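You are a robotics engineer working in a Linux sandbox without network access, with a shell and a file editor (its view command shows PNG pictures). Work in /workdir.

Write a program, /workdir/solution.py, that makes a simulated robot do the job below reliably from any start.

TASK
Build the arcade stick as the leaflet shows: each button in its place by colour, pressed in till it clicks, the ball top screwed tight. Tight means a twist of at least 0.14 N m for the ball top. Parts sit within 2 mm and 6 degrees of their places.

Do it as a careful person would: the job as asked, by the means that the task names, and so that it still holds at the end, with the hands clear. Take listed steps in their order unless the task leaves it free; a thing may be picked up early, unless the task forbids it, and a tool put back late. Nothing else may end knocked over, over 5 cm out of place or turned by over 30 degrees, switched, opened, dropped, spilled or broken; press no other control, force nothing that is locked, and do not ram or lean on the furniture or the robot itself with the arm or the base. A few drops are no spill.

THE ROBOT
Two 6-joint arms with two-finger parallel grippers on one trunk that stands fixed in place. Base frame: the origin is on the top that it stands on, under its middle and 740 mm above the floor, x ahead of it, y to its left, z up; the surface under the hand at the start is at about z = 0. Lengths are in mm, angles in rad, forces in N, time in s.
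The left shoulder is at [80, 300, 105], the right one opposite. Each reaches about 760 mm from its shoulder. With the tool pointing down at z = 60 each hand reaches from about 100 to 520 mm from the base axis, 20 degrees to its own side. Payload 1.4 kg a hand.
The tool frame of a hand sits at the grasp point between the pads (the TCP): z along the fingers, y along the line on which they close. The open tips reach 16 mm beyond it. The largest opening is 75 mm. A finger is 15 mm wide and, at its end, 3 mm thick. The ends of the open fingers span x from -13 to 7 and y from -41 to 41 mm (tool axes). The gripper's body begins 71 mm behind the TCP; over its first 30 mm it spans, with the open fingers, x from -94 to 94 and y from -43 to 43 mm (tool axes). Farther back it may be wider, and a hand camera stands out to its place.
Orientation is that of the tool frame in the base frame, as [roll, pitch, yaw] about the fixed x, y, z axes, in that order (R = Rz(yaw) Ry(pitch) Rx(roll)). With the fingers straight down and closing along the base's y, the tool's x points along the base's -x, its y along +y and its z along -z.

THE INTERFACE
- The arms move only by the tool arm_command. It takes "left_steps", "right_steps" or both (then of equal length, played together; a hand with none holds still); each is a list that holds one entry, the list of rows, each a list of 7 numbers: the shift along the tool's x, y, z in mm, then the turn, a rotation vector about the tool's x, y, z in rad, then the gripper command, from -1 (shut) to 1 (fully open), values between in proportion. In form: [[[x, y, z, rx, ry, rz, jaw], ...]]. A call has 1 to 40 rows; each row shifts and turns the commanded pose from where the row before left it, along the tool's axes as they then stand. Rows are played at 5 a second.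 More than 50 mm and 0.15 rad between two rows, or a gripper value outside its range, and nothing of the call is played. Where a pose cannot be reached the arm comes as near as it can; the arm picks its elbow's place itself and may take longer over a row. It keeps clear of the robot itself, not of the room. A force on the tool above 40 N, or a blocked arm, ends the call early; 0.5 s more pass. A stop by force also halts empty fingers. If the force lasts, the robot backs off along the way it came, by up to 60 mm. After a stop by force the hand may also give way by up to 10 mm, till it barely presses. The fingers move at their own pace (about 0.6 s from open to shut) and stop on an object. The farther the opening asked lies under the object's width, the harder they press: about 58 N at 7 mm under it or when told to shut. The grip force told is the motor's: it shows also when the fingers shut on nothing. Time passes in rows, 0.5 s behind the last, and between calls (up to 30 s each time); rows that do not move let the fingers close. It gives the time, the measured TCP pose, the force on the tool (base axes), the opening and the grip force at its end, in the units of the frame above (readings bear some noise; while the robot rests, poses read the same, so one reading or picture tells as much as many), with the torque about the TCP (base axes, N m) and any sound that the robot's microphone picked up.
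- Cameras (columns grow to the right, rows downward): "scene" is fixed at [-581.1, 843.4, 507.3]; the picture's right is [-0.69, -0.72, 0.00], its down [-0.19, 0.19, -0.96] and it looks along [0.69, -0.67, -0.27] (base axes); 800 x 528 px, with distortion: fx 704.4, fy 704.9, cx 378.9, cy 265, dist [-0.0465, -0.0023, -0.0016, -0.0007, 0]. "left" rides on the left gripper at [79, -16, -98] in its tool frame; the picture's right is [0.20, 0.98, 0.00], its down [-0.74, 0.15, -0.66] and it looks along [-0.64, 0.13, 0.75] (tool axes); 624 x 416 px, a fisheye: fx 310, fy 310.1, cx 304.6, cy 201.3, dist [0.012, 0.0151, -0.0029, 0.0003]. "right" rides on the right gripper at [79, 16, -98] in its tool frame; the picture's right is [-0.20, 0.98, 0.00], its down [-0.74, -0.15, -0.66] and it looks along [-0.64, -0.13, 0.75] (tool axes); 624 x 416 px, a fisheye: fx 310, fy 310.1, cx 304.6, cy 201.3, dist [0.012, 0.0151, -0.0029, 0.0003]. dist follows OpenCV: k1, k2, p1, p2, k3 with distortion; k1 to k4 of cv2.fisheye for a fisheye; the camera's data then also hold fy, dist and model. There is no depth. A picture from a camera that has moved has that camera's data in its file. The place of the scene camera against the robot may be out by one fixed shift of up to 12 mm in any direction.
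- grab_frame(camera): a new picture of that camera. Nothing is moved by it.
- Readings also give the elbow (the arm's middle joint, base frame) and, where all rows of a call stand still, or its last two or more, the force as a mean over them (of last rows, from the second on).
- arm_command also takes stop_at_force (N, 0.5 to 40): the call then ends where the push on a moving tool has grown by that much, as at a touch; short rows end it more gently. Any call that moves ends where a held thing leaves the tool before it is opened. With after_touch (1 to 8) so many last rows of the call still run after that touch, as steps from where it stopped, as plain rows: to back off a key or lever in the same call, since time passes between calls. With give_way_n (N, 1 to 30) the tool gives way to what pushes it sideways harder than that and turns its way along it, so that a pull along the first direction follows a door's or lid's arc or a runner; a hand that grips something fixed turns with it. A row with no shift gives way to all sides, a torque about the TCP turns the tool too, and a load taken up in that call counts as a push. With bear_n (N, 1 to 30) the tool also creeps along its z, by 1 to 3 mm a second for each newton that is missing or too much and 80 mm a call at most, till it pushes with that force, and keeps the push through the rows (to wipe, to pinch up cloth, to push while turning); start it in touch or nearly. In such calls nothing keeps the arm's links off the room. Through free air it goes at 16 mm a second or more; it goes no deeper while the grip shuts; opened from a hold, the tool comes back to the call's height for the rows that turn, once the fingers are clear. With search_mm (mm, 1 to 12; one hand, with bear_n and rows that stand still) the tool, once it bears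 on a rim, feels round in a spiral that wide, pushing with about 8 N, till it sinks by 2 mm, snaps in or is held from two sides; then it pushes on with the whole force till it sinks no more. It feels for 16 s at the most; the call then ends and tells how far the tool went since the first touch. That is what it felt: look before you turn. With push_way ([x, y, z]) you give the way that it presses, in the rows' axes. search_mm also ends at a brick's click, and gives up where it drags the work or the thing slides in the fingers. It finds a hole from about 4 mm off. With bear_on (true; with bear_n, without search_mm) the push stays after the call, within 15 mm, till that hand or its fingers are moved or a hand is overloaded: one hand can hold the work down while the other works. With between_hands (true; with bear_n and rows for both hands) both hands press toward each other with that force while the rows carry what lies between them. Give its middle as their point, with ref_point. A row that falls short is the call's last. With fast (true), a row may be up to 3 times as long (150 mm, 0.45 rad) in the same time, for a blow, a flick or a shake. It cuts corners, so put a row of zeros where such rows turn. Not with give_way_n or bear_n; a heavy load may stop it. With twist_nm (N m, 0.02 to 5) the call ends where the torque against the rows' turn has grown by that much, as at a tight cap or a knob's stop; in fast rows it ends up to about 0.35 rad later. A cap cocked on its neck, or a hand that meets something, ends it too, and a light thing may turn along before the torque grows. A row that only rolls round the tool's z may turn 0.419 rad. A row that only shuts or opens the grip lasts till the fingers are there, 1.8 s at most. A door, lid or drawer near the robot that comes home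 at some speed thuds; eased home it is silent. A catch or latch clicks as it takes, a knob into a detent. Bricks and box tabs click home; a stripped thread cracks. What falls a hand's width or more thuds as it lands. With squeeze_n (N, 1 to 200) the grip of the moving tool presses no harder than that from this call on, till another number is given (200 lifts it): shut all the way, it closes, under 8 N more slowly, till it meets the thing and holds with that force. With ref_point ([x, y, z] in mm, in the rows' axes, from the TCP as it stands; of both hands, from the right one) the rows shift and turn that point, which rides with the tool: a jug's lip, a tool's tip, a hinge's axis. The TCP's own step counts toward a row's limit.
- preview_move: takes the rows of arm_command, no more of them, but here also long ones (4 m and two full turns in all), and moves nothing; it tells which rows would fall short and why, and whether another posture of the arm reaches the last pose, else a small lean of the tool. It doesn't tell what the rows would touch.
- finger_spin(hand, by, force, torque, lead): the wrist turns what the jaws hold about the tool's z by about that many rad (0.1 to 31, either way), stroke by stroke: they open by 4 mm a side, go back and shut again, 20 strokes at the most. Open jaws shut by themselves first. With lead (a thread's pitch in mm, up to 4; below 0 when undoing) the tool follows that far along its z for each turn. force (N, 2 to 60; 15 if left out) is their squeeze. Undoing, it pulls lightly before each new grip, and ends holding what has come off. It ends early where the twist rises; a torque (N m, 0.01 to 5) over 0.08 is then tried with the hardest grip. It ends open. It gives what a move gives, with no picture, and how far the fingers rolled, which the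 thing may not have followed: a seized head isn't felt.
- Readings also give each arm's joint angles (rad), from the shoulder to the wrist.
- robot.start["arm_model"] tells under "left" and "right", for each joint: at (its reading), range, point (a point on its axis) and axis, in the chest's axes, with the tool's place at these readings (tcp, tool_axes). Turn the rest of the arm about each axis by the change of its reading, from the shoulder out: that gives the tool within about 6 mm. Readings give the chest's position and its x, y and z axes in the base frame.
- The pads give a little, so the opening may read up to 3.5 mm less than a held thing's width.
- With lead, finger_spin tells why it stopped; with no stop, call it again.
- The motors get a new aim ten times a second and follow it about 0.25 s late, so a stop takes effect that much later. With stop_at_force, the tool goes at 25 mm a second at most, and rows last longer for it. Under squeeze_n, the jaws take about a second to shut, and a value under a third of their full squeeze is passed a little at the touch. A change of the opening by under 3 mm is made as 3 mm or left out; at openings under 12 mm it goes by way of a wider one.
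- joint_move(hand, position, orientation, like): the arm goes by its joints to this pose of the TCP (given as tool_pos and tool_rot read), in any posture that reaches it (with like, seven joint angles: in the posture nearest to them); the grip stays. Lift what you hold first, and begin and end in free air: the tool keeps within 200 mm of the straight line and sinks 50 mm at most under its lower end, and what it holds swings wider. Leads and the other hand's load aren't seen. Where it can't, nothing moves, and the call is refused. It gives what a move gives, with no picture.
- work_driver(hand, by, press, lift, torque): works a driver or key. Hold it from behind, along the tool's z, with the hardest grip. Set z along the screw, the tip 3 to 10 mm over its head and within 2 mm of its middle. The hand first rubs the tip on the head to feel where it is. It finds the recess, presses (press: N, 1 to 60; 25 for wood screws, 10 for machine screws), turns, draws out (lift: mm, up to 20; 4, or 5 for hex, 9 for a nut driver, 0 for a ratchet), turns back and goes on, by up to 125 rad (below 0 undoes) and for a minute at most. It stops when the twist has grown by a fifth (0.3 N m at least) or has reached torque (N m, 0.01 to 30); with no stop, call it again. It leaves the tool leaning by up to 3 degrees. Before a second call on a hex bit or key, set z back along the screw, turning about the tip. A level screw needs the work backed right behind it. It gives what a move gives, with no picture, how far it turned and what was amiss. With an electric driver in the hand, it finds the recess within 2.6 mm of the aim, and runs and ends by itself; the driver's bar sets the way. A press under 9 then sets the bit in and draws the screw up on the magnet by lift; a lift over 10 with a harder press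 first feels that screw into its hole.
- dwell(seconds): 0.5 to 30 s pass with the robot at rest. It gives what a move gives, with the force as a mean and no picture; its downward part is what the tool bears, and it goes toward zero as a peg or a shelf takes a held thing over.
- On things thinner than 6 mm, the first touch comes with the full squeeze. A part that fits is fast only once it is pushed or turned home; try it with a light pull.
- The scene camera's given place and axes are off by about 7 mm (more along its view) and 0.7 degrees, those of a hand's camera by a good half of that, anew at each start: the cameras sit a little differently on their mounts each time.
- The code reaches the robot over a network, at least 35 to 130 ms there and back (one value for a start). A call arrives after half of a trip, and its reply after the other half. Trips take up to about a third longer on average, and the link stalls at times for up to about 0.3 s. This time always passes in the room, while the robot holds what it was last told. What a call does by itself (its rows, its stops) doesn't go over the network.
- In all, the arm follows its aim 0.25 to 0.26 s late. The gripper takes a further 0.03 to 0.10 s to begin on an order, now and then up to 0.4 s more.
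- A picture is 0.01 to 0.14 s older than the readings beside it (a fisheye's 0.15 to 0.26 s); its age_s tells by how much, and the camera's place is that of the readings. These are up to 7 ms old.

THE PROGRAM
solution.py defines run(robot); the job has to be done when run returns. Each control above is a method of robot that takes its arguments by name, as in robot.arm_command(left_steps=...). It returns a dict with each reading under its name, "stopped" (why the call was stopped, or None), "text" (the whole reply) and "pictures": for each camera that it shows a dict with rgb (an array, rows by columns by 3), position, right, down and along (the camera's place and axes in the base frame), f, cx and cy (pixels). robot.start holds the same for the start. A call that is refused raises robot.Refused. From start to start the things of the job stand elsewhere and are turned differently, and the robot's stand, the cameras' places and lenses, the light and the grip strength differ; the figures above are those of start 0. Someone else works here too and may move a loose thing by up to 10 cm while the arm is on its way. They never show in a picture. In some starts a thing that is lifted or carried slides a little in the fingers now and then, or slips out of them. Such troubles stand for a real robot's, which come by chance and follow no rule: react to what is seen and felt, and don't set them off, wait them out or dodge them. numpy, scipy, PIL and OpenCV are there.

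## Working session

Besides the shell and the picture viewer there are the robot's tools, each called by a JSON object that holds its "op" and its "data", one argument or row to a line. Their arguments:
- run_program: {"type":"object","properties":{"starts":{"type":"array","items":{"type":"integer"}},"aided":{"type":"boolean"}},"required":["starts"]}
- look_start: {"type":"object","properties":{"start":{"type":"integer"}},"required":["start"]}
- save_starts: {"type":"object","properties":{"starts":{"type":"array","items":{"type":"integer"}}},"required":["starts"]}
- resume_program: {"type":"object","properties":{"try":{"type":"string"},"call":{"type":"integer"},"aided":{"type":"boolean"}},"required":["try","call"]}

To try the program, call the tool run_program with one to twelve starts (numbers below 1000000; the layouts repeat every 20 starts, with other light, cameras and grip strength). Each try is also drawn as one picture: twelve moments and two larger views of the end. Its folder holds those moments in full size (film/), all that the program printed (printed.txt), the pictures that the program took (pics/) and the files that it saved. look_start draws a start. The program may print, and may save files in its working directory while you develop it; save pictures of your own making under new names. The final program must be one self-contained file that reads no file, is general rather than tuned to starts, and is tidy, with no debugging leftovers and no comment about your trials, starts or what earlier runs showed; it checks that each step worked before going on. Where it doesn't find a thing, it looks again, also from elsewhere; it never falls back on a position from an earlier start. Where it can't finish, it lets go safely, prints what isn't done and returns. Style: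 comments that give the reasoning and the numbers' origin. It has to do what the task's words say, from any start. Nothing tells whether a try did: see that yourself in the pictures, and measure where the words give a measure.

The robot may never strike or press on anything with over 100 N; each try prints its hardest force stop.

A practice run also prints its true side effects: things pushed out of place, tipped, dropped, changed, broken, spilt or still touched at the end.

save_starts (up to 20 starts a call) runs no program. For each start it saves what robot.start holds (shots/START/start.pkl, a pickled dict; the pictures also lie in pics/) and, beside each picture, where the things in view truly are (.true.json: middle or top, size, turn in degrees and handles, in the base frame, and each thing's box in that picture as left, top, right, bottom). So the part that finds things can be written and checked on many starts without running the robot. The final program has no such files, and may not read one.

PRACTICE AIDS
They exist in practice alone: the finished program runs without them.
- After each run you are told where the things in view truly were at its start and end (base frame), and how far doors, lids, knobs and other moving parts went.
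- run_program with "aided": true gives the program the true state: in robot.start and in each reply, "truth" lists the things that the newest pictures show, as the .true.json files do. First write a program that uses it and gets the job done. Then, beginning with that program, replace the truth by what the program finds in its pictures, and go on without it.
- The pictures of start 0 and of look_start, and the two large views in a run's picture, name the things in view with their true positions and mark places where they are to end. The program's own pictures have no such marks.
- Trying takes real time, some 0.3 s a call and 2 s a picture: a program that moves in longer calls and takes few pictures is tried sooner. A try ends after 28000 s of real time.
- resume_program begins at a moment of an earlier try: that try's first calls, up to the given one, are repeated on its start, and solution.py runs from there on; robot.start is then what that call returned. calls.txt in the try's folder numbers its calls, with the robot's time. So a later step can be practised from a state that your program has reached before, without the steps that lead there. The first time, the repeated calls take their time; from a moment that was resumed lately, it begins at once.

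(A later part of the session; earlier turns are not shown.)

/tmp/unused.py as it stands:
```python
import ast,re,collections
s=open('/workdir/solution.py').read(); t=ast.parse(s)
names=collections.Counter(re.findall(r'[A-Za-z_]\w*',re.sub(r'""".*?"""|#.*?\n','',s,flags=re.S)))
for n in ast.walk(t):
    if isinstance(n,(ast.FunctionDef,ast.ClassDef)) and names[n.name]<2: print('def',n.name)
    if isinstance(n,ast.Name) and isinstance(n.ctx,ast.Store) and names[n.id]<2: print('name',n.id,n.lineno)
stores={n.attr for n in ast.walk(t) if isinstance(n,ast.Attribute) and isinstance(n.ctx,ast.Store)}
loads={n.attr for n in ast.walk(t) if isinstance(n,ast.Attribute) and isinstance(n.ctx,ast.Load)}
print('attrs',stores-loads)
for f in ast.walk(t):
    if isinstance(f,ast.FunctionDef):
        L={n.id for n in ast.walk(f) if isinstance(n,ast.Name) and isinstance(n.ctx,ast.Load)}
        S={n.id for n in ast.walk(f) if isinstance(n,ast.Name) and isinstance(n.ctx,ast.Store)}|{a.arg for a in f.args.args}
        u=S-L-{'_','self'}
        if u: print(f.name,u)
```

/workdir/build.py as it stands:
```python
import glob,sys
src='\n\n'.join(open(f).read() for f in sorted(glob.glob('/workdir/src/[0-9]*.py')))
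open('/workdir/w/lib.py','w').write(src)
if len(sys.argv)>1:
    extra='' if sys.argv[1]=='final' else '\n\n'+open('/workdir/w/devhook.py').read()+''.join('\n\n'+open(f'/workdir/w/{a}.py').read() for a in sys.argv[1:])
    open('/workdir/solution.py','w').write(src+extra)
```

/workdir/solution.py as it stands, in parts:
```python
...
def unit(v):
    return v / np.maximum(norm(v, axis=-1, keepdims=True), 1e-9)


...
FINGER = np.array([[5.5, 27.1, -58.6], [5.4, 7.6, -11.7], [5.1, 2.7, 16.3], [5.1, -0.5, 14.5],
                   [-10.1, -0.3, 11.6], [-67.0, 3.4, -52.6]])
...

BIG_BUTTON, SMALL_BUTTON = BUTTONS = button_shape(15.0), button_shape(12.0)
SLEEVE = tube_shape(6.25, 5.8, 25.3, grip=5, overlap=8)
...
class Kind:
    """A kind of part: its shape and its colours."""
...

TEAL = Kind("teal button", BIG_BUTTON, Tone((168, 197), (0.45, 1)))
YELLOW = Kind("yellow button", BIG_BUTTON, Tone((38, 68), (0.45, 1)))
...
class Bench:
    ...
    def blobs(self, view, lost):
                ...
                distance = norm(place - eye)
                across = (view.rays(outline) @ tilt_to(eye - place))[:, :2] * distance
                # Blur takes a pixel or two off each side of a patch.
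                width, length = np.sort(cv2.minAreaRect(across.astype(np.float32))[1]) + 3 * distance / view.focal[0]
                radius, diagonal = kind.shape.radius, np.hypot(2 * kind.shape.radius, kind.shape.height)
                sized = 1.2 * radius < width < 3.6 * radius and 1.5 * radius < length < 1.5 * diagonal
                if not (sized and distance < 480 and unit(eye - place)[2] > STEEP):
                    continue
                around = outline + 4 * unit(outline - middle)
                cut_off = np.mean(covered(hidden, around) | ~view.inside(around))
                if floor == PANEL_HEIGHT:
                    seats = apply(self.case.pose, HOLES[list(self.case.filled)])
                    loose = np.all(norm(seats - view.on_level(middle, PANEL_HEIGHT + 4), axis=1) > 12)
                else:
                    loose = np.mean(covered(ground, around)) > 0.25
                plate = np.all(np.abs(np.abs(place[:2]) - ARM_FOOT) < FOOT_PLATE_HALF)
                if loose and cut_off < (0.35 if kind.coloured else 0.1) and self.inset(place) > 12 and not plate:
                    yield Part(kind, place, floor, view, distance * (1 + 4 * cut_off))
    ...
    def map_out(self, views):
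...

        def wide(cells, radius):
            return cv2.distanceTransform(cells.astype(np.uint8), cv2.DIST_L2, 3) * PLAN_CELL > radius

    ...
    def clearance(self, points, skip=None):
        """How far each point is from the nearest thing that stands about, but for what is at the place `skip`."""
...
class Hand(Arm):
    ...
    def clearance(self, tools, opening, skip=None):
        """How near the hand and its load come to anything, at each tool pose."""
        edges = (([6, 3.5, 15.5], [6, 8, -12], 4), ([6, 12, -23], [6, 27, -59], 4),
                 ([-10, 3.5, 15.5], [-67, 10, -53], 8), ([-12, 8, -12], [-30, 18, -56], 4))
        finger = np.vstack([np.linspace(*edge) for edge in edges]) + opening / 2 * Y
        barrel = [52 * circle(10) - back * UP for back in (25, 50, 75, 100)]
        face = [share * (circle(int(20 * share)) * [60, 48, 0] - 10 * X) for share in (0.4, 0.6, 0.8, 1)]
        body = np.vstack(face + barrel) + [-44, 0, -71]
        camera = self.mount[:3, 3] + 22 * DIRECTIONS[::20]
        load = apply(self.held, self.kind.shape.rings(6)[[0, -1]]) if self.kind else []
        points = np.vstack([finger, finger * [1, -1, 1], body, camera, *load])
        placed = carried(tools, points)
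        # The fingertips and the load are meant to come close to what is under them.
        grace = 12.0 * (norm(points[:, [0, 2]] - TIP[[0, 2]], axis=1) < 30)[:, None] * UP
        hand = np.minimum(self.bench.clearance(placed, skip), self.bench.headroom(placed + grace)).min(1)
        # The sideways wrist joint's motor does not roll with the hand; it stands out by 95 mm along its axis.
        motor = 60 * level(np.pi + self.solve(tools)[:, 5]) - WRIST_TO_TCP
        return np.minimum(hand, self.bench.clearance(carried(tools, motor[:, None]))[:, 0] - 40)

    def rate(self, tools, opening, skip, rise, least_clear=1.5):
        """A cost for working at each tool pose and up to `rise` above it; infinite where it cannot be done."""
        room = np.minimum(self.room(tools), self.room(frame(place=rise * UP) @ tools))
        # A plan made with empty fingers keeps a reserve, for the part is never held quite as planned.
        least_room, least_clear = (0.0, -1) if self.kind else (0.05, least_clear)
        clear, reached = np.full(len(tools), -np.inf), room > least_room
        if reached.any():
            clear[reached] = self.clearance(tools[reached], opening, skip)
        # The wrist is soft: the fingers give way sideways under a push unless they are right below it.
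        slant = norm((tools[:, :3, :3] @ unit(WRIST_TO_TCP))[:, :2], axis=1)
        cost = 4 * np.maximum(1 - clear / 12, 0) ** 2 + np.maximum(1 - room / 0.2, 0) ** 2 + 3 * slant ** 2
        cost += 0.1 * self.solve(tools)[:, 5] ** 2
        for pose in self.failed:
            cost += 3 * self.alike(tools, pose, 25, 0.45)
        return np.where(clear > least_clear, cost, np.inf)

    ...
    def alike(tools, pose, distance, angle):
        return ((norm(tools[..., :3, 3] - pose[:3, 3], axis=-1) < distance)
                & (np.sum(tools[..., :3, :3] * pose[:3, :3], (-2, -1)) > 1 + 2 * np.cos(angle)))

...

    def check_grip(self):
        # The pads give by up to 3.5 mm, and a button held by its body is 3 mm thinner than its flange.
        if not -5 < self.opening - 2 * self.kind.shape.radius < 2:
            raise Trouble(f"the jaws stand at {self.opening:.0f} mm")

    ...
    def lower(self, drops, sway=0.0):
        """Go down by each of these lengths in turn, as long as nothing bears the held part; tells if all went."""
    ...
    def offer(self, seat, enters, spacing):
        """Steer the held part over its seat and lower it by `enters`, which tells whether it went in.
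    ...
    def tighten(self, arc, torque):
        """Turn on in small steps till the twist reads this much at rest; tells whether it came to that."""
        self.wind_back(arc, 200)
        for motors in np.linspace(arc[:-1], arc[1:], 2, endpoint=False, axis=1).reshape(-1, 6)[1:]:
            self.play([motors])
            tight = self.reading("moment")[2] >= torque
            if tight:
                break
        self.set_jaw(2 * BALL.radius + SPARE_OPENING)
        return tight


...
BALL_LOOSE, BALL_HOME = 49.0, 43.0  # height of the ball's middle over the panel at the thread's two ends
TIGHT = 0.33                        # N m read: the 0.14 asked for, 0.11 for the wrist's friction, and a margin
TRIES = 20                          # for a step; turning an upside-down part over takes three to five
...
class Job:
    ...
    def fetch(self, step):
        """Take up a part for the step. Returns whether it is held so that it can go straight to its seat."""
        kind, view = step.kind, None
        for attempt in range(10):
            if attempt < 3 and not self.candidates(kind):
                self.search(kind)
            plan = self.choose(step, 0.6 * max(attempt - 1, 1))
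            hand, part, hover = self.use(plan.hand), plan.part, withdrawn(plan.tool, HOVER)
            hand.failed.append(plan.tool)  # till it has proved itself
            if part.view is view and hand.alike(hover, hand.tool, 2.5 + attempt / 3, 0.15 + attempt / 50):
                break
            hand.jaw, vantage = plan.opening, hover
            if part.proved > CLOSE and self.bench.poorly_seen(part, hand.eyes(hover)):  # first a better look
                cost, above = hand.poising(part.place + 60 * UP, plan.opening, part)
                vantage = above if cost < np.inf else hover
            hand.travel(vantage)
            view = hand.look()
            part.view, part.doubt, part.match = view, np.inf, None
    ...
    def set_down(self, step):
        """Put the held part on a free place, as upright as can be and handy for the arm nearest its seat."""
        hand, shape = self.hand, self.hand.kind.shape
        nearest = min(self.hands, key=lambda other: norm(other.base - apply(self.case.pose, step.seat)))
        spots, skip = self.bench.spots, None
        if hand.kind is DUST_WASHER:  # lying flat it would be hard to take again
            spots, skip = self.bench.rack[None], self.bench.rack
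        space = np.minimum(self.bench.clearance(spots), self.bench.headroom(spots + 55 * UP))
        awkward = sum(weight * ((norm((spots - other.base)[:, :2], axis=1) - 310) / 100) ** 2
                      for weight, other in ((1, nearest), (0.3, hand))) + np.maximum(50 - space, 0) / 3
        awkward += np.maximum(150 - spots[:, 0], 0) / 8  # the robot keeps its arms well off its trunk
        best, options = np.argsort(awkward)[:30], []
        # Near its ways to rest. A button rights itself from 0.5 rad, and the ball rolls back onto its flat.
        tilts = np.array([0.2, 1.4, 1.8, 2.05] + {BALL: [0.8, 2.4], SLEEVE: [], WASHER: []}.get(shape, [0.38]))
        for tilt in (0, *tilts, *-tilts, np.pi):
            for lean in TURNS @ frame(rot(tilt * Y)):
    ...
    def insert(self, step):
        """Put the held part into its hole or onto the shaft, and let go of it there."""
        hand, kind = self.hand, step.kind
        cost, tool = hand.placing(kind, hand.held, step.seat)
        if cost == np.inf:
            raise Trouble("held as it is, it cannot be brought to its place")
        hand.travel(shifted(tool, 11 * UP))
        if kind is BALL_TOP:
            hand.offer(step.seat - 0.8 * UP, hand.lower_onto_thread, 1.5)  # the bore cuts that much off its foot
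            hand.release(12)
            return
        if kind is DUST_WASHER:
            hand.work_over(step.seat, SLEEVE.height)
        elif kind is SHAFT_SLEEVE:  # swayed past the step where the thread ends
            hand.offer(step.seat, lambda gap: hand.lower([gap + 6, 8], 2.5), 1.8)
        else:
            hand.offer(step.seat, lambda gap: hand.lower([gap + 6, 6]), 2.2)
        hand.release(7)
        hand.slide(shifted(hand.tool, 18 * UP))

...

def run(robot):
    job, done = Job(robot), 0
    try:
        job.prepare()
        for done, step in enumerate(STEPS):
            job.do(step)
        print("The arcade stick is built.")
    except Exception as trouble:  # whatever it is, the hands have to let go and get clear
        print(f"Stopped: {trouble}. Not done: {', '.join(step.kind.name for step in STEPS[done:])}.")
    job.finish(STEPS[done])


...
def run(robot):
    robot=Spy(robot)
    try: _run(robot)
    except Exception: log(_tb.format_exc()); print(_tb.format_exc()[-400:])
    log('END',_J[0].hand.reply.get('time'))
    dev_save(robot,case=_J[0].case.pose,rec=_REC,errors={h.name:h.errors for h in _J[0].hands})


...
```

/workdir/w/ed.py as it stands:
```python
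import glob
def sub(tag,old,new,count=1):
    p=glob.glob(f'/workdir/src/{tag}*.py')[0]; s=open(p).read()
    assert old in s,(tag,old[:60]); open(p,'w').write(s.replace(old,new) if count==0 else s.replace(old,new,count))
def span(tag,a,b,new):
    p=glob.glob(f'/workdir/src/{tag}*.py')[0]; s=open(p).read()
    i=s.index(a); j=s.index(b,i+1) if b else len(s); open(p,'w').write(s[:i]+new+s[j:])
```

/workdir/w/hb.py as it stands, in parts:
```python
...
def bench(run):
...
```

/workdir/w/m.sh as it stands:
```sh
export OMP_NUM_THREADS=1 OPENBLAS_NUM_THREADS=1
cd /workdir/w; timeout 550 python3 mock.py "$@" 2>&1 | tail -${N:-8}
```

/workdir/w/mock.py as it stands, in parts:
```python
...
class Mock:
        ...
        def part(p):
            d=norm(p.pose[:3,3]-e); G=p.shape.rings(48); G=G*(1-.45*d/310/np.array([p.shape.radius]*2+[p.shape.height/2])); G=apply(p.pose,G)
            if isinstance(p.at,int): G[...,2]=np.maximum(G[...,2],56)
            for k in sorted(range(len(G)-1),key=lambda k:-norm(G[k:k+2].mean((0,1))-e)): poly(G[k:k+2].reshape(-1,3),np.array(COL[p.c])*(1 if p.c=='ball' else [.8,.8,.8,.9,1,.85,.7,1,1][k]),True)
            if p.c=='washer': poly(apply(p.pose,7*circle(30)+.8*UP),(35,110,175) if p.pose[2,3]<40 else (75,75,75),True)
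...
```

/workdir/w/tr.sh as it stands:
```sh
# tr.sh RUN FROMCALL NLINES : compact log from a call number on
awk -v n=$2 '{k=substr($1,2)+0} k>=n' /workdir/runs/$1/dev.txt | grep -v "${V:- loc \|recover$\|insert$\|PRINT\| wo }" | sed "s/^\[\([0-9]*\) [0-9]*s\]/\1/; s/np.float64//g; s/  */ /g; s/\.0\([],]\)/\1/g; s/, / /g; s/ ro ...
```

{"op": "run_program", "data": {
  "starts": [232,233,234,235,236,237,238,239,223,224],
  "aided": true
}}

```text
start 232: the program ran to its end; ended at 1428 s after 872 calls; force stops 0; side effects: none; picture: runs/028_start232/film.png
truly, at the start (base frame, mm): shaft sleeve middle [478.0, 337.0, 17.0], turned 137.0 degrees; dust washer middle [245.0, 306.0, 12.0], turned -90.0 degrees; teal button middle [477.0, 284.0, 20.0], turned 167.0 degrees; yellow button middle [375.0, -219.0, 20.0], turned -16.0 degrees; red button middle [308.0, 303.0, 20.0], turned -45.0 degrees; purple button middle [320.0, -146.0, 20.0], turned -104.0 degrees; red button middle [435.0, -104.0, 20.0], turned -90.0 degrees; purple button middle [426.0, 396.0, 20.0], turned -42.0 degrees; yellow button middle [271.0, -200.0, 20.0], turned 143.0 degrees; teal button middle [365.0, 276.0, 20.0], turned -90.0 degrees; small white button middle [370.0, 359.0, 20.0], turned 108.0 degrees; small white button middle [516.0, -148.0, 16.0], turned -101.0 degrees; ball top middle [370.0, -104.0, 21.0], turned -90.0 degrees; arcade stick case middle [350.0, 86.0, 48.0], turned -90.0 degrees; arcade kit mat middle [350.0, 86.0, 7.0], turned -90.0 degrees; arcade stick leaflet middle [615.0, 119.0, 133.0], turned -89.0 degrees
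truly, at the end (base frame, mm): shaft sleeve middle [345.0, 174.0, 69.0], turned 12.0 degrees; dust washer middle [345.0, 174.0, 57.0], turned 38.0 degrees; teal button middle [319.0, -21.0, 48.0], turned 167.0 degrees; yellow button middle [367.0, 53.0, 48.0], turned 5.0 degrees; red button middle [367.0, 16.0, 48.0], turned -119.0 degrees; purple button middle [360.0, -21.0, 48.0], turned -58.0 degrees; red button middle [313.0, 90.0, 48.0], turned -45.0 degrees; purple button middle [326.0, 53.0, 48.0], turned -130.0 degrees; yellow button middle [326.0, 16.0, 48.0], turned 129.0 degrees; teal button middle [354.0, 90.0, 48.0], turned -84.0 degrees; small white button middle [416.0, 70.0, 48.0], turned 93.0 degrees; small white button middle [416.0, 108.0, 48.0], turned -71.0 degrees; ball top middle [345.0, 174.0, 99.0], turned -21.0 degrees; microfibre cloth middle [335.0, 562.0, 15.0], its own corners [[419.0, 530.0, 9.0], [357.0, 585.0, 1.0], [215.0, 610.0, 1.0], [357.0, 459.0, 1.0]], 26% lying open; arcade stick case middle [350.0, 86.0, 48.0], turned -90.0 degrees; arcade kit mat middle [350.0, 86.0, 7.0], turned -90.0 degrees

start 233: the program ran to its end; ended at 1705 s after 1021 calls; force stops 0; side effects: none; picture: runs/028_start233/film.png
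truly, at the start (base frame, mm): shaft sleeve middle [324.0, 203.0, 17.0], turned 26.0 degrees; dust washer middle [245.0, 256.0, 12.0], turned -90.0 degrees; teal button middle [430.0, 226.0, 20.0], turned -90.0 degrees; yellow button middle [370.0, -219.0, 20.0], turned -90.0 degrees; red button middle [261.0, 331.0, 20.0], turned 11.0 degrees; purple button middle [305.0, -154.0, 20.0], turned -90.0 degrees; red button middle [435.0, -154.0, 20.0], turned -90.0 degrees; purple button middle [468.0, 304.0, 20.0], turned -100.0 degrees; yellow button middle [249.0, -248.0, 20.0], turned -90.0 degrees; teal button middle [365.0, 226.0, 20.0], turned -90.0 degrees; small white button middle [370.0, 320.0, 20.0], turned -17.0 degrees; small white button middle [421.0, -248.0, 20.0], turned 87.0 degrees; ball top middle [370.0, -154.0, 21.0], turned -90.0 degrees; microfibre cloth middle [335.0, 512.0, 15.0], its own corners [[419.0, 480.0, 9.0], [357.0, 535.0, 1.0], [215.0, 560.0, 1.0], [357.0, 409.0, 1.0]], 26% lying open; arcade stick case middle [350.0, 36.0, 48.0], turned -90.0 degrees; arcade kit mat middle [350.0, 36.0, 7.0], turned -90.0 degrees
truly, at the end (base frame, mm): dust washer middle [352.0, 123.0, 57.0], turned -102.0 degrees; teal button middle [358.0, 40.0, 48.0], turned -151.0 degrees; yellow button middle [370.0, 2.0, 48.0], turned -61.0 degrees; red button middle [370.0, -35.0, 48.0], turned 7.0 degrees; purple button middle [329.0, 3.0, 48.0], turned -121.0 degrees; red button middle [317.0, 40.0, 48.0], turned -46.0 degrees; purple button middle [362.0, -72.0, 48.0], turned -115.0 degrees; yellow button middle [329.0, -34.0, 48.0], turned -82.0 degrees; teal button middle [321.0, -71.0, 48.0], turned 159.0 degrees; small white button middle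 [420.0, 19.0, 48.0], turned -62.0 degrees; small white button middle [420.0, 57.0, 48.0], turned 115.0 degrees; ball top middle [351.0, 124.0, 99.0], turned 74.0 degrees; microfibre cloth middle [335.0, 512.0, 15.0], its own corners [[419.0, 480.0, 9.0], [357.0, 535.0, 1.0], [215.0, 560.0, 1.0], [357.0, 409.0, 1.0]], 26% lying open; arcade stick case middle [354.0, 36.0, 48.0], turned -91.0 degrees; arcade kit mat middle [351.0, 35.0, 7.0], turned -90.0 degrees

start 234: the program ran to its end; ended at 2058 s after 1182 calls; force stops 0; side effects: none; picture: runs/028_start234/film.png
truly, at the start (base frame, mm): shaft sleeve middle [144.0, 235.0, 6.0], turned 85.0 degrees; dust washer middle [195.0, 206.0, 12.0], turned -90.0 degrees; teal button middle [446.0, 197.0, 19.0], turned -97.0 degrees; yellow button middle [313.0, -285.0, 20.0], turned 43.0 degrees; red button middle [272.0, 251.0, 20.0], turned 56.0 degrees; purple button middle [257.0, -221.0, 20.0], turned 71.0 degrees; red button middle [430.0, -157.0, 20.0], turned -121.0 degrees; purple button middle [434.0, 288.0, 20.0], turned 162.0 degrees; yellow button middle [222.0, -311.0, 20.0], turned -64.0 degrees; teal button middle [325.0, 205.0, 20.0], turned 5.0 degrees; small white button middle [347.0, 304.0, 20.0], turned -153.0 degrees; small white button middle [431.0, -314.0, 20.0], turned 47.0 degrees; ball top middle [320.0, -204.0, 21.0], turned -90.0 degrees; microfibre cloth middle [285.0, 462.0, 15.0], its own corners [[369.0, 430.0, 9.0], [307.0, 485.0, 1.0], [165.0, 510.0, 1.0], [307.0, 359.0, 1.0]], 26% lying open; arcade stick case middle [300.0, -14.0, 48.0], turned -90.0 degrees; arcade kit mat middle [300.0, -14.0, 7.0], turned -90.0 degrees
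truly, at the end (base frame, mm): shaft sleeve middle [295.0, 74.0, 69.0], turned -19.0 degrees; dust washer middle [295.0, 73.0, 57.0], turned -44.0 degrees; teal button middle [269.0, -121.0, 48.0], turned -69.0 degrees; yellow button middle [317.0, -47.0, 48.0], turned 88.0 degrees; red button middle [262.0, -10.0, 48.0], turned 11.0 degrees; purple button middle [310.0, -121.0, 48.0], turned 87.0 degrees; red button middle [317.0, -84.0, 48.0], turned -50.0 degrees; purple button middle [276.0, -47.0, 48.0], turned 102.0 degrees; yellow button middle [276.0, -84.0, 48.0], turned -4.0 degrees; teal button middle [303.0, -10.0, 48.0], turned -31.0 degrees; small white button middle [365.0, 8.0, 48.0], turned 163.0 degrees; small white button middle [366.0, -30.0, 48.0], turned -176.0 degrees; ball top middle [295.0, 74.0, 99.0], turned -115.0 degrees; microfibre cloth middle [285.0, 462.0, 15.0], its own corners [[369.0, 430.0, 9.0], [307.0, 485.0, 1.0], [165.0, 510.0, 1.0], [307.0, 359.0, 1.0]], 26% lying open; arcade stick case middle [300.0, -14.0, 48.0], turned -90.0 degrees; arcade kit mat middle [300.0, -14.0, 7.0], turned -90.0 degrees

start 235: the program ran to its end; ended at 1452 s after 895 calls; force stops 0; side effects: none; picture: runs/028_start235/film.png
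truly, at the start (base frame, mm): shaft sleeve middle [274.0, 277.0, 17.0], turned 73.0 degrees; dust washer middle [195.0, 306.0, 12.0], turned -90.0 degrees; teal button middle [380.0, 276.0, 20.0], turned -90.0 degrees; yellow button middle [335.0, -170.0, 20.0], turned -128.0 degrees; purple button middle [171.0, -41.0, 20.0], turned -86.0 degrees; red button middle [408.0, -106.0, 20.0], turned 0.0 degrees; purple button middle [410.0, 380.0, 20.0], turned -26.0 degrees; yellow button middle [234.0, -202.0, 20.0], turned -173.0 degrees; teal button middle [315.0, 276.0, 20.0], turned -90.0 degrees; small white button middle [320.0, 341.0, 20.0], turned -90.0 degrees; small white button middle [350.0, -229.0, 20.0], turned -169.0 degrees; ball top middle [320.0, -104.0, 21.0], turned -90.0 degrees; arcade stick case middle [300.0, 86.0, 48.0], turned -90.0 degrees; arcade kit mat middle [300.0, 86.0, 7.0], turned -90.0 degrees; microfibre cloth middle [285.0, 562.0, 15.0], its own corners [[369.0, 530.0, 9.0], [307.0, 585.0, 1.0], [165.0, 610.0, 1.0], [307.0, 459.0, 1.0]], 26% lying open; arcade stick leaflet middle [572.0, 28.0, 133.0], turned -89.0 degrees
truly, at the end (base frame, mm): shaft sleeve middle [296.0, 174.0, 69.0], turned 25.0 degrees; dust washer middle [297.0, 174.0, 57.0], turned -143.0 degrees; teal button middle [269.0, -21.0, 48.0], turned -58.0 degrees; yellow button middle [317.0, 53.0, 48.0], turned -67.0 degrees; red button middle [263.0, 90.0, 48.0], turned -148.0 degrees; purple button middle [276.0, 53.0, 48.0], turned 2.0 degrees; red button middle [317.0, 16.0, 48.0], turned -15.0 degrees; purple button middle [310.0, -21.0, 48.0], turned -101.0 degrees; yellow button middle [276.0, 16.0, 48.0], turned -130.0 degrees; teal button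 middle [304.0, 90.0, 48.0], turned -154.0 degrees; small white button middle [366.0, 108.0, 48.0], turned -139.0 degrees; small white button middle [366.0, 70.0, 48.0], turned -138.0 degrees; ball top middle [296.0, 174.0, 99.0], turned -161.0 degrees; microfibre cloth middle [285.0, 562.0, 15.0], its own corners [[369.0, 530.0, 9.0], [307.0, 585.0, 1.0], [165.0, 610.0, 1.0], [307.0, 459.0, 1.0]], 26% lying open; arcade stick case middle [300.0, 86.0, 48.0], turned -90.0 degrees; arcade kit mat middle [300.0, 86.0, 7.0], turned -90.0 degrees

start 236: the program ran to its end; ended at 2116 s after 1325 calls; force stops 0; side effects: none; picture: runs/028_start236/film.png
truly, at the start (base frame, mm): shaft sleeve middle [163.0, -56.0, 17.0], turned -159.0 degrees; dust washer middle [195.0, 256.0, 12.0], turned -90.0 degrees; teal button middle [380.0, 226.0, 20.0], turned -90.0 degrees; yellow button middle [322.0, -264.0, 20.0], turned 34.0 degrees; red button middle [255.0, 291.0, 20.0], turned -90.0 degrees; purple button middle [266.0, -165.0, 20.0], turned -72.0 degrees; red button middle [404.0, -163.0, 20.0], turned -163.0 degrees; purple button middle [382.0, 320.0, 20.0], turned 98.0 degrees; yellow button middle [188.0, -201.0, 20.0], turned -122.0 degrees; teal button middle [315.0, 226.0, 20.0], turned -90.0 degrees; small white button middle [329.0, 319.0, 20.0], turned 22.0 degrees; small white button middle [480.0, -317.0, 16.0], turned -165.0 degrees; ball top middle [320.0, -154.0, 21.0], turned -90.0 degrees; microfibre cloth middle [285.0, 512.0, 15.0], its own corners [[369.0, 480.0, 9.0], [307.0, 535.0, 1.0], [165.0, 560.0, 1.0], [307.0, 409.0, 1.0]], 26% lying open; arcade stick case middle [300.0, 36.0, 48.0], turned -90.0 degrees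; arcade kit mat middle [300.0, 36.0, 7.0], turned -90.0 degrees
truly, at the end (base frame, mm): shaft sleeve middle [297.0, 124.0, 69.0], turned 133.0 degrees; dust washer middle [297.0, 124.0, 57.0], turned -144.0 degrees; teal button middle [269.0, -71.0, 48.0], turned 169.0 degrees; yellow button middle [276.0, -34.0, 48.0], turned 47.0 degrees; red button middle [317.0, -34.0, 48.0], turned -150.0 degrees; purple button middle [310.0, -71.0, 48.0], turned -57.0 degrees; red button middle [263.0, 40.0, 48.0], turned 137.0 degrees; purple button middle [276.0, 3.0, 48.0], turned -27.0 degrees; yellow button middle [317.0, 3.0, 48.0], turned -106.0 degrees; teal button middle [304.0, 40.0, 48.0], turned -119.0 degrees; small white button middle [366.0, 58.0, 48.0], turned -23.0 degrees; small white button middle [366.0, 20.0, 48.0], turned 60.0 degrees; ball top middle [296.0, 124.0, 99.0], turned -87.0 degrees; microfibre cloth middle [285.0, 512.0, 15.0], its own corners [[369.0, 480.0, 9.0], [307.0, 535.0, 1.0], [165.0, 560.0, 1.0], [307.0, 409.0, 1.0]], 26% lying open; arcade stick case middle [300.0, 36.0, 48.0], turned -90.0 degrees; arcade kit mat middle [300.0, 36.0, 7.0], turned -90.0 degrees

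start 237: the program ran to its end; ended at 2067 s after 1166 calls; force stops 0; side effects: none; picture: runs/028_start237/film.png
truly, at the start (base frame, mm): shaft sleeve middle [399.0, 339.0, 17.0], turned 31.0 degrees; dust washer middle [245.0, 256.0, 12.0], turned -90.0 degrees; teal button middle [430.0, 226.0, 20.0], turned -90.0 degrees; yellow button middle [366.0, -265.0, 20.0], turned 79.0 degrees; red button middle [303.0, 328.0, 20.0], turned 157.0 degrees; purple button middle [305.0, -154.0, 20.0], turned -90.0 degrees; red button middle [453.0, -163.0, 20.0], turned 171.0 degrees; purple button middle [477.0, 322.0, 20.0], turned 20.0 degrees; yellow button middle [274.0, -247.0, 20.0], turned 135.0 degrees; teal button middle [365.0, 226.0, 20.0], turned -90.0 degrees; small white button middle [370.0, 291.0, 20.0], turned -90.0 degrees; small white button middle [470.0, -244.0, 20.0], turned -162.0 degrees; ball top middle [370.0, -154.0, 21.0], turned -90.0 degrees; microfibre cloth middle [335.0, 512.0, 15.0], its own corners [[419.0, 480.0, 9.0], [357.0, 535.0, 1.0], [215.0, 560.0, 1.0], [357.0, 409.0, 1.0]], 26% lying open; arcade stick case middle [350.0, 36.0, 48.0], turned -90.0 degrees; arcade kit mat middle [350.0, 36.0, 7.0], turned -90.0 degrees
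truly, at the end (base frame, mm): dust washer middle [345.0, 125.0, 57.0], turned -108.0 degrees; teal button middle [354.0, 40.0, 48.0], turned -150.0 degrees; yellow button middle [326.0, -34.0, 48.0], turned 94.0 degrees; red button middle [313.0, 40.0, 48.0], turned -94.0 degrees; purple button middle [360.0, -71.0, 48.0], turned -119.0 degrees; red button middle [367.0, -34.0, 48.0], turned -68.0 degrees; purple button middle [326.0, 3.0, 48.0], turned -15.0 degrees; yellow button middle [367.0, 3.0, 48.0], turned 165.0 degrees; teal button middle [319.0, -71.0, 48.0], turned -64.0 degrees; small white button middle [415.0, 59.0, 48.0], turned -91.0 degrees; small white button middle [416.0, 21.0, 48.0], turned -132.0 degrees; ball top middle [345.0, 124.0, 99.0], turned 104.0 degrees; microfibre cloth middle [335.0, 512.0, 15.0], its own corners [[419.0, 480.0, 9.0], [357.0, 535.0, 1.0], [215.0, 560.0, 1.0], [357.0, 409.0, 1.0]], 26% lying open; arcade stick case middle [350.0, 36.0, 48.0], turned -90.0 degrees; arcade kit mat middle [350.0, 36.0, 7.0], turned -90.0 degrees

start 238: the program ran to its end; ended at 1512 s after 877 calls; force stops 0; side effects: none; picture: runs/028_start238/film.png
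truly, at the start (base frame, mm): shaft sleeve middle [437.0, 317.0, 17.0], turned 147.0 degrees; dust washer middle [245.0, 256.0, 12.0], turned -90.0 degrees; teal button middle [497.0, 187.0, 19.0], turned -80.0 degrees; yellow button middle [370.0, -219.0, 20.0], turned -90.0 degrees; red button middle [339.0, 301.0, 20.0], turned 24.0 degrees; purple button middle [205.0, -129.0, 19.0], turned -125.0 degrees; red button middle [435.0, -154.0, 20.0], turned -90.0 degrees; purple button middle [453.0, 270.0, 20.0], turned 17.0 degrees; yellow button middle [217.0, -264.0, 20.0], turned 82.0 degrees; teal button middle [365.0, 226.0, 20.0], turned -90.0 degrees; small white button middle [387.0, 292.0, 20.0], turned -3.0 degrees; small white button middle [435.0, -219.0, 20.0], turned -90.0 degrees; ball top middle [370.0, -154.0, 21.0], turned -90.0 degrees; microfibre cloth middle [335.0, 512.0, 15.0], its own corners [[419.0, 480.0, 9.0], [357.0, 535.0, 1.0], [215.0, 560.0, 1.0], [357.0, 409.0, 1.0]], 26% lying open; arcade stick case middle [350.0, 36.0, 48.0], turned -90.0 degrees; arcade kit mat middle [350.0, 36.0, 7.0], turned -90.0 degrees
truly, at the end (base frame, mm): shaft sleeve middle [346.0, 124.0, 69.0], turned 44.0 degrees; dust washer middle [346.0, 124.0, 57.0], turned -98.0 degrees; teal button middle [354.0, 40.0, 48.0], turned -125.0 degrees; yellow button middle [326.0, -34.0, 48.0], turned 154.0 degrees; red button middle [367.0, -34.0, 48.0], turned -21.0 degrees; purple button middle [360.0, -71.0, 48.0], turned -96.0 degrees; red button middle [313.0, 40.0, 48.0], turned -15.0 degrees; purple button middle [326.0, 3.0, 48.0], turned 2.0 degrees; yellow button middle [367.0, 3.0, 48.0], turned -172.0 degrees; teal button middle [319.0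, -71.0, 48.0], turned -159.0 degrees; small white button middle [416.0, 58.0, 48.0], turned -3.0 degrees; small white button middle [416.0, 20.0, 48.0], turned -30.0 degrees; ball top middle [346.0, 124.0, 99.0], turned 63.0 degrees; microfibre cloth middle [335.0, 512.0, 15.0], its own corners [[419.0, 480.0, 9.0], [357.0, 535.0, 1.0], [215.0, 560.0, 1.0], [357.0, 409.0, 1.0]], 26% lying open; arcade stick case middle [350.0, 36.0, 48.0], turned -90.0 degrees; arcade kit mat middle [350.0, 36.0, 7.0], turned -90.0 degrees

start 239: the program ran to its end; ended at 1348 s after 840 calls; force stops 0; side effects: none; picture: runs/028_start239/film.png
truly, at the start (base frame, mm): shaft sleeve middle [237.0, 165.0, 17.0], turned -77.0 degrees; dust washer middle [245.0, 206.0, 12.0], turned -90.0 degrees; teal button middle [430.0, 176.0, 20.0], turned -90.0 degrees; yellow button middle [370.0, -269.0, 20.0], turned -90.0 degrees; red button middle [298.0, 312.0, 19.0], turned 97.0 degrees; purple button middle [222.0, -154.0, 20.0], turned 105.0 degrees; red button middle [435.0, -204.0, 20.0], turned -90.0 degrees; purple button middle [499.0, 240.0, 18.0], turned 93.0 degrees; yellow button middle [218.0, -245.0, 20.0], turned 179.0 degrees; teal button middle [365.0, 190.0, 20.0], turned -118.0 degrees; small white button middle [383.0, 285.0, 20.0], turned 142.0 degrees; small white button middle [422.0, -308.0, 20.0], turned 152.0 degrees; ball top middle [370.0, -204.0, 21.0], turned -90.0 degrees; microfibre cloth middle [335.0, 462.0, 15.0], its own corners [[419.0, 430.0, 9.0], [357.0, 485.0, 1.0], [215.0, 510.0, 1.0], [357.0, 359.0, 1.0]], 26% lying open; arcade stick case middle [350.0, -14.0, 48.0], turned -90.0 degrees; arcade kit mat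 middle [350.0, -14.0, 7.0], turned -90.0 degrees
truly, at the end (base frame, mm): shaft sleeve middle [347.0, 74.0, 69.0], turned -78.0 degrees; dust washer middle [347.0, 74.0, 57.0], turned -99.0 degrees; teal button middle [354.0, -10.0, 48.0], turned -30.0 degrees; yellow button middle [326.0, -84.0, 48.0], turned -15.0 degrees; red button middle [313.0, -10.0, 48.0], turned 92.0 degrees; purple button middle [326.0, -47.0, 48.0], turned 135.0 degrees; red button middle [367.0, -84.0, 48.0], turned -74.0 degrees; purple button middle [360.0, -121.0, 48.0], turned 33.0 degrees; yellow button middle [367.0, -47.0, 48.0], turned -91.0 degrees; teal button middle [319.0, -121.0, 48.0], turned -111.0 degrees; small white button middle [416.0, 8.0, 48.0], turned 98.0 degrees; small white button middle [416.0, -30.0, 48.0], turned -180.0 degrees; ball top middle [346.0, 74.0, 99.0], turned -52.0 degrees; microfibre cloth middle [335.0, 462.0, 15.0], its own corners [[419.0, 430.0, 9.0], [357.0, 485.0, 1.0], [215.0, 510.0, 1.0], [357.0, 359.0, 1.0]], 26% lying open; arcade stick case middle [350.0, -14.0, 48.0], turned -90.0 degrees

start 223: the program ran to its end; ended at 1396 s after 848 calls; force stops 0; side effects: none; picture: runs/028_start223/film.png
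truly, at the start (base frame, mm): shaft sleeve middle [268.0, 123.0, 17.0], turned -63.0 degrees; dust washer middle [195.0, 156.0, 12.0], turned -90.0 degrees; teal button middle [415.0, 122.0, 20.0], turned 44.0 degrees; yellow button middle [320.0, -319.0, 20.0], turned -90.0 degrees; red button middle [257.0, 273.0, 16.0], turned -3.0 degrees; purple button middle [152.0, -222.0, 18.0], turned -131.0 degrees; red button middle [385.0, -254.0, 20.0], turned -90.0 degrees; purple button middle [427.0, 189.0, 20.0], turned -28.0 degrees; yellow button middle [226.0, -331.0, 20.0], turned -57.0 degrees; teal button middle [315.0, 126.0, 20.0], turned -90.0 degrees; small white button middle [329.0, 210.0, 20.0], turned -23.0 degrees; small white button middle [396.0, -327.0, 20.0], turned 16.0 degrees; ball top middle [320.0, -254.0, 21.0], turned -90.0 degrees; microfibre cloth middle [285.0, 412.0, 15.0], its own corners [[369.0, 380.0, 9.0], [307.0, 435.0, 1.0], [165.0, 460.0, 1.0], [307.0, 309.0, 1.0]], 26% lying open; arcade stick case middle [300.0, -64.0, 48.0], turned -90.0 degrees; arcade stick leaflet middle [562.0, -69.0, 133.0], turned -90.0 degrees
truly, at the end (base frame, mm): shaft sleeve middle [297.0, 24.0, 69.0], turned -120.0 degrees; dust washer middle [297.0, 24.0, 57.0], turned -82.0 degrees; teal button middle [269.0, -171.0, 48.0], turned 44.0 degrees; yellow button middle [317.0, -97.0, 48.0], turned -99.0 degrees; red button middle [263.0, -60.0, 48.0], turned -121.0 degrees; purple button middle [276.0, -97.0, 48.0], turned -12.0 degrees; red button middle [317.0, -134.0, 48.0], turned -113.0 degrees; purple button middle [310.0, -171.0, 48.0], turned -73.0 degrees; yellow button middle [276.0, -134.0, 48.0], turned -41.0 degrees; teal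 button middle [304.0, -60.0, 48.0], turned -111.0 degrees; small white button middle [366.0, -80.0, 48.0], turned 44.0 degrees; small white button middle [366.0, -42.0, 48.0], turned 62.0 degrees; ball top middle [297.0, 24.0, 99.0], turned 15.0 degrees; microfibre cloth middle [285.0, 412.0, 15.0], its own corners [[369.0, 380.0, 9.0], [307.0, 435.0, 1.0], [165.0, 460.0, 1.0], [307.0, 309.0, 1.0]], 26% lying open; arcade stick case middle [300.0, -64.0, 48.0], turned -90.0 degrees; arcade kit mat middle [300.0, -64.0, 7.0], turned -90.0 degrees

start 224: the program ran to its end; ended at 2848 s after 1753 calls; force stops 0; side effects: none; picture: runs/028_start224/film.png
truly, at the start (base frame, mm): shaft sleeve middle [416.0, 415.0, 13.0], turned -123.0 degrees; dust washer middle [195.0, 306.0, 12.0], turned -90.0 degrees; teal button middle [437.0, 256.0, 20.0], turned 62.0 degrees; yellow button middle [321.0, -302.0, 16.0], turned 136.0 degrees; red button middle [248.0, 321.0, 20.0], turned -4.0 degrees; purple button middle [255.0, -104.0, 20.0], turned -90.0 degrees; red button middle [385.0, -104.0, 20.0], turned -90.0 degrees; purple button middle [432.0, 330.0, 20.0], turned 153.0 degrees; yellow button middle [185.0, -145.0, 20.0], turned 50.0 degrees; teal button middle [315.0, 276.0, 20.0], turned -90.0 degrees; small white button middle [332.0, 324.0, 20.0], turned 178.0 degrees; small white button middle [414.0, -291.0, 16.0], turned -141.0 degrees; ball top middle [320.0, -104.0, 21.0], turned -90.0 degrees; arcade stick case middle [300.0, 86.0, 48.0], turned -90.0 degrees; arcade stick leaflet middle [581.0, 117.0, 133.0], turned -91.0 degrees; arcade kit mat middle [300.0, 86.0, 7.0], turned -90.0 degrees
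truly, at the end (base frame, mm): shaft sleeve middle [296.0, 174.0, 69.0], turned 165.0 degrees; dust washer middle [296.0, 174.0, 57.0], turned -52.0 degrees; teal button middle [269.0, -21.0, 48.0], turned -89.0 degrees; yellow button middle [317.0, 53.0, 48.0], turned -164.0 degrees; red button middle [317.0, 16.0, 48.0], turned 179.0 degrees; purple button middle [310.0, -21.0, 48.0], turned -108.0 degrees; red button middle [263.0, 90.0, 48.0], turned -45.0 degrees; purple button middle [276.0, 54.0, 48.0], turned -157.0 degrees; yellow button middle [276.0, 16.0, 51.0], turned 67.0 degrees; teal button middle [304.0, 90.0, 48.0], turned -81.0 degrees; small white button middle [366.0, 108.0, 48.0], turned 103.0 degrees; ball top middle [296.0, 174.0, 99.0], turned 79.0 degrees; microfibre cloth middle [285.0, 562.0, 15.0], its own corners [[369.0, 530.0, 9.0], [307.0, 585.0, 1.0], [165.0, 610.0, 1.0], [307.0, 459.0, 1.0]], 26% lying open; arcade stick case middle [300.0, 86.0, 48.0], turned -90.0 degrees; arcade kit mat middle [300.0, 86.0, 7.0], turned -90.0 degrees; arcade stick leaflet middle [582.0, 117.0, 133.0], turned -91.0 degrees
FAILED white button 1 343
```

```bash
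cd /workdir; for r in 233 237; do awk '/===== shaft/{p=1} /===== dust/{p=0} p' runs/028_start$r/dev.txt | grep -v " loc \| wo \|travel" | sed "s/np.float64//g" | cut -c1-150 | tail -8; echo; done; for r in runs/028_*; do echo $r $(grep -h "TROUBLE" $r/dev.txt | grep -v purpose | sed 's/.*TROUBLE in //' | cut -c1-40 | sort | uniq -c | tr -s ' ' | tr '\n' ';'); done
```

```text
[553 1170s]  meas shaft v553 d350 True 1.51 [316.0, 206.0, 17.0] tilt 1/0 err [0.8, -1.0, -0.4]
[565 1188s]  in_place False [-24. 167. -39.]
[567 1194s]  meas shaft v567 d176 True 1.83 [316.0, 208.0, 16.0] tilt 2/0 err [2.3, 1.9, -0.7]
[569 1198s]  meas shaft v569 d174 True 1.86 [316.0, 208.0, 16.0] tilt 2/0 err [1.7, 1.4, -0.5]
[573 1203s]  meas shaft v573 d146 True 1.82 [316.0, 207.0, 17.0] tilt 6/0 err [1.1, 1.7, -0.2]
[576 1207s]  grip 11.8 moved [1.3, 0.1, 0.0] 1.0 [-3.9, 0.1, 12.0] [0.1, -0.0, -0.99] F [0.3, 0.5, -0.9]
[576 1207s]   insert
[586 1230s]  in_place True [-4. 88. 13.]

[683 1508s]  meas shaft v683 d356 True 1.26 [331.0, -51.0, 62.0] tilt 81/0 err [315.0, 233.2, 45.2]
[687 1512s]  meas shaft v687 d346 True 1.49 [397.0, 336.0, 17.0] tilt 0/0 err [-0.1, -0.2, -0.3]
[695 1522s]  in_place False [ 52. 303. -39.]
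[697 1526s]  meas shaft v697 d163 True 1.77 [397.0, 336.0, 16.0] tilt 1/0 err [-0.1, 0.9, -0.6]
[701 1529s]  meas shaft v701 d139 True 1.78 [396.0, 336.0, 16.0] tilt 1/0 err [-0.7, 1.1, -0.7]
[704 1533s]  grip 11.7 moved [0.6, -0.0, -0.1] 1.0 [-0.4, -0.0, 13.5] [-0.2, -0.0, -0.98] F [0.1, 0.2, -0.5]
[704 1533s]   insert
[716 1549s]  in_place True [-4. 88. 13.]

runs/028_start223
runs/028_start224 2 fetch it is not between the fingers; 3 fetch none is to be seen where a hand ca; 2 insert it does not go into its place; 1 insert it has swung round in the fingers; 4 pick_up the jaws stand at 0 mm; 1 pick_up the left arm stopped: stopped in; 3 press no click was heard;
runs/028_start232 1 pick_up the jaws stand at 10 mm;
runs/028_start233 1 fetch it is not between the fingers; 1 insert it does not go into its place;
runs/028_start234 1 insert it does not go into its place; 1 screw the ball has left the shaft;
runs/028_start235 1 fetch none is to be seen where a hand ca;
runs/028_start236 1 insert it does not go into its place; 1 slide the left arm stopped: out of reach; 1 travel the left arm stopped: stopped in ; 1 travel the right arm stopped: stopped in;
runs/028_start237 1 insert it does not go into its place; 1 pick_up the jaws stand at 0 mm; 1 pick_up the jaws stand at 27 mm; 1 pick_up the jaws stand at 28 mm;
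runs/028_start238
runs/028_start239
```

```bash
cd /workdir; f() { grep -v " loc \| wo " runs/028_start$1/dev.txt | grep -B$3 -A$4 -m$5 "$2" | sed "s/^\[\([0-9]*\) [0-9]*s\]/\1/; s/np.float64//g; s/  */ /g; s/\.0\([],]\)/\1/g; s/, / /g; s/ roll -*0.00//; s/> arm_command {}/>/" | cut -c1-${6:-130}; echo ----; }; f 236 "TROUBLE in \(slide\|travel\)" 3 0 3 230; f 233 "not between" 6 0 1; f 234 "left the shaft" 12 0 1; f 235 "none is" 8 6 1
```

```text
515 set_down
515 travel R [233 -194 70] pitch -0.05 j6 -1.1 slack 0.41
516 > [233.1 -194.3 75.4] F [-0.1 0.6 1.5] M [0.02 0 0] w 0.0 40.0 ['stopped in row 21 (right hand): the held thing left the tool; the commanded pose is now the measured one'] stopped in row 21 (right hand): the held thing left th
518 TROUBLE in travel the right arm stopped: stopped in row 21 (right hand): the held thing left the tool; the commanded pose is now the measured one
--
815 insert
815 travel L [264 -66 99] pitch 0.20 j6 0.6 slack 0.33
816 > [382.5 213.2 144.3] F [-2.3 1.1 -2.4] M [0.01 -0.01 -0.05] w 0.0 39.2 ['stopped in row 4 (left hand): the held thing left the tool; the commanded pose is now the measured one'] stopped in row 4 (left hand): the held thing le
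818 TROUBLE in travel the left arm stopped: stopped in row 4 (left hand): the held thing left the tool; the commanded pose is now the measured one
--
888 travel L [124 68 51] pitch 0.79 j6 -0.3 slack 0.36
890 meas teal v890 d147 True 1.58 [124 52 16] tilt 87/85 err [0.1 -0.6 0.2]
891 > [115.7 65.8 57.3] F [0.9 -0.4 1.2] M [0.05 0.02 0.05] w 46.6 0.0 ["left hand out of reach approached as far as the arm can: row 1 (row 1: the arm would meet the robot's body; short by 5.0 mm and 0.017 rad)"] 
892 TROUBLE in slide the left arm stopped: out of reach
----
273 travel L [358 -24 95] pitch 0.30 j6 -0.5 slack 0.49
275 in_place False [ 85. -190. -36.]
275 meas red b v265 d347 True 1.56 [319 284 20] tilt 0/0 err [0.2 -0.4 -0.1]
275 travel L [315 285 68] pitch 0.20 j6 -0.3 slack 0.68
277 meas red b v277 d171 True 1.53 [319 285 20] tilt 6/0 err [-0.1 1.2 0.2]
281 meas red b v281 d149 False 0.07 [319 285 20] tilt 2/0 err [-64.8 -65.3 0.2]
282 TROUBLE in fetch it is not between the fingers
----
730 travel L [359 227 55] pitch -0.00 j6 -0.0 slack 0.46
732 meas ball v732 d166 True 1.68 [363 225 20] tilt 0/122 err [-0.3 0.8 0.4]
732 travel L [361 226 55] pitch -0.00 j6 -0.0 slack 0.46
734 meas ball v734 d164 True 1.71 [364 225 20] tilt 0/122 err [0.2 0.9 -0.4]
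738 meas ball v738 d136 True 1.69 [362 225 21] tilt 0/122 err [-1.4 0.4 1]
741 grip 32.5 moved [2 0.1 -1.8] 0.8 [-2.5 0.1 3.4] [-0 0 -1] F [-0.3 0.3 -1.4]
741 insert
741 travel L [289 68 122] pitch 0.00 j6 1.4 slack 0.23
748 screw
748 travel L [288 68 125] pitch -0.00 j6 1.4 slack 0.22
750 ball 49.7 0.74 [-5. 87. 51.] Mz 
782 ball None 0.14 [ 55. 125. 16.] Mz 3 1 2 1 6 4
782 TROUBLE in screw the ball has left the shaft
----
383 travel R [242 22 121] pitch 0.20 j6 -0.0 slack 0.39
385 meas purpl v385 d162 False 0.30 [248 28 72] tilt 41/0 err [1.9 -0 0.2]
385 SEARCH
411 meas purpl v401 d285 True 0.91 [243 22 72] tilt 26/0 err [5.7 2.5 0.2]
411 travel L [251 28 119] pitch 0.35 roll -0.08 j6 -1.1 slack 0.25
413 meas purpl v413 d153 True 1.60 [246 26 73] tilt 0/0 err [0.9 -0.7 0.7]
414 travel R [246 22 121] pitch 0.20 j6 0.5 slack 0.36
416 meas purpl v416 d161 False 0.14 [248 29 72] tilt 29/0 err [2.6 -0.7 0.2]
416 TROUBLE in fetch none is to be seen where a hand can take it
416 PRINT purple button: none is to be seen where a hand can take it; trying again
416 recover
429 travel R [269 42 94] pitch 0.30 j6 -0.0 slack 0.59
431 travel R [266 45 95] pitch 0.30 j6 -0.5 slack 0.54
433 in_place False [-49. -56. 16.]
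433 SEARCH
----
```

```bash
cd /workdir; grep -h -B1 "  tight" runs/028_*/dev.txt | grep -v "^--" | cut -c12-150; grep -h "crack\|strip" runs/02[5-8]_*/dev.txt | head -3
```

```text
   ball 42.1 0.97 [-3. 88. 43.] Mz 7 0 -17!@17
   tight 26@15 69@15 4@15
]   ball 42.6 0.98 [-4. 88. 43.] Mz -25!@85
]   tight 28@82 24@79 92@79 0@79
   ball 42.6 0.99 [-5. 88. 43.] Mz 6 4 -23!@-15
   tight 26@-17 27@-20 66@-21 0@-21
]   ball 42.3 1.0 [-4.54 87.93 43.  ] Mz 6 2 4 3 5 -28!@79
]   tight 27@76 81@74 1@74
]   ball 42.7 0.98 [-5. 88. 43.] Mz -9!@-107
]   tight 26@-108 18@-111 51@-115 2@-115
   ball 42.4 0.98 [-4. 88. 43.] Mz 2 3 -10!@-154
   tight 22@-155 26@-159 43@-161 3@-161
]   ball 42.2 0.94 [-4. 88. 43.] Mz -19!@-80
]   tight 24@-83 17@-86 60@-87 4@-87
]   ball 42.5 0.99 [-5. 88. 43.] Mz -19!@108
]   tight 20@107 50@104 4@104
   ball 42.1 0.94 [-4. 88. 43.] Mz -12!@73
   tight 22@71 21@68 30@64 63@63 0@63
   ball 42.4 0.99 [-4. 88. 43.] Mz 1 4 -14!@-45
   tight 20@-46 32@-49 44@-52 1@-52
```

```bash
cd /workdir/w; cat > e_.py <<'E'
from ed import *
sub('70','''        for motors in np.linspace(arc[:-1], arc[1:], 2, endpoint=False, axis=1).reshape(-1, 6)[1:]:
''','''        # Steps of 0.02 rad: against the thread's end the wrist winds up by about 0.2 N m with each.
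        for motors in np.linspace(arc[:-1], arc[1:], 6, endpoint=False, axis=1).reshape(-1, 6)[1:]:
''')
sub('80','''TIGHT = 0.33                        # N m read: the 0.14 asked for, 0.11 for the wrist's friction, and a margin''',
'''TIGHT = 0.4                         # N m read: twice the 0.14 asked for, and 0.12 for the wrist's friction''')
sub('50','''TEAL = Kind("teal button"''','''# The hues are those of the parts in white-balanced pictures, widened to about half way to their neighbours'.
TEAL = Kind("teal button"''')
sub('50','''BIG_BUTTON, SMALL_BUTTON = BUTTONS =''','''# Sizes from the parts' outlines in close-ups and from the jaws' opening on them.
BIG_BUTTON, SMALL_BUTTON = BUTTONS =''')
sub('70','''        edges = (([6, 3.5, 15.5]''','''        # Points on the fingers' edges (see FINGER), on the gripper's body round the roll axis, and on the camera.
        edges = (([6, 3.5, 15.5]''')
sub('70','''        cost = 4 * np.maximum(1 - clear / 12, 0) ** 2''','''        # Beyond 12 mm from things and 0.2 rad from a joint's limit, the arm's errors no longer matter.
        cost = 4 * np.maximum(1 - clear / 12, 0) ** 2''')
sub('60','''                around = outline + 4 * unit(outline - middle)
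''','''                # A loose part has ground round it. A colourless patch that is cut off may belong to the robot.
                around = outline + 4 * unit(outline - middle)
''')
sub('60','''        def wide(cells, radius):
''','''        # A coloured patch wider than any part is clutter. A free place has room for a part and the open fingers.
        def wide(cells, radius):
''')
sub('80','''            if part.view is view and hand.alike(''','''            # The open jaws leave 7 mm a side, so the hand is right once a fresh look would move it by 3 mm or so.
            if part.view is view and hand.alike(''')
sub('80','''        space = np.minimum(self.bench.clearance(spots)''','''        # 310 mm from an arm's foot is the middle of its reach.
        space = np.minimum(self.bench.clearance(spots)''')
sub('80','''        else:
            hand.offer(step.seat, lambda gap: hand.lower([gap + 6, 6]), 2.2)''','''        else:  # 6 mm down, a button is past its lead-in or else felt to stand on the rim
            hand.offer(step.seat, lambda gap: hand.lower([gap + 6, 6]), 2.2)''')
sub('70','''    def check_grip(self):
''','''    def check_grip(self):
        """The jaws have to stand at the part's width."""
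''')
sub('80','''def run(robot):
''','''def run(robot):
    """Do the leaflet's steps in their order, and tell what is left if one of them cannot be done."""
''')
E
python3 e_.py; cd ..; python3 build.py final; awk 'length>120{print FILENAME":"FNR": "length}' src/*.py; python3 /tmp/unused.py; N=3 sh w/m.sh 4; grep -n "open(\|pickle\|truth\|import " solution.py; tail -16 solution.py
```

```text
def run
attrs set()
The arcade stick is built.
MOCK 4 undone [] sim 728s pics 128 cpu 43s
17:from collections import namedtuple
18:from contextlib import suppress
20:import cv2
21:import numpy as np
22:from scipy.spatial.transform import Rotation
                    self.set_down(step)
        with suppress(Trouble, self.robot.Refused):
            self.hand.park()


def run(robot):
    """Do the leaflet's steps in their order, and tell what is left if one of them cannot be done."""
    job, done = Job(robot), 0
    try:
        job.prepare()
        for done, step in enumerate(STEPS):
            job.do(step)
        print("The arcade stick is built.")
    except Exception as trouble:  # whatever it is, the hands have to let go and get clear
        print(f"Stopped: {trouble}. Not done: {', '.join(step.kind.name for step in STEPS[done:])}.")
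    job.finish(STEPS[done])
```

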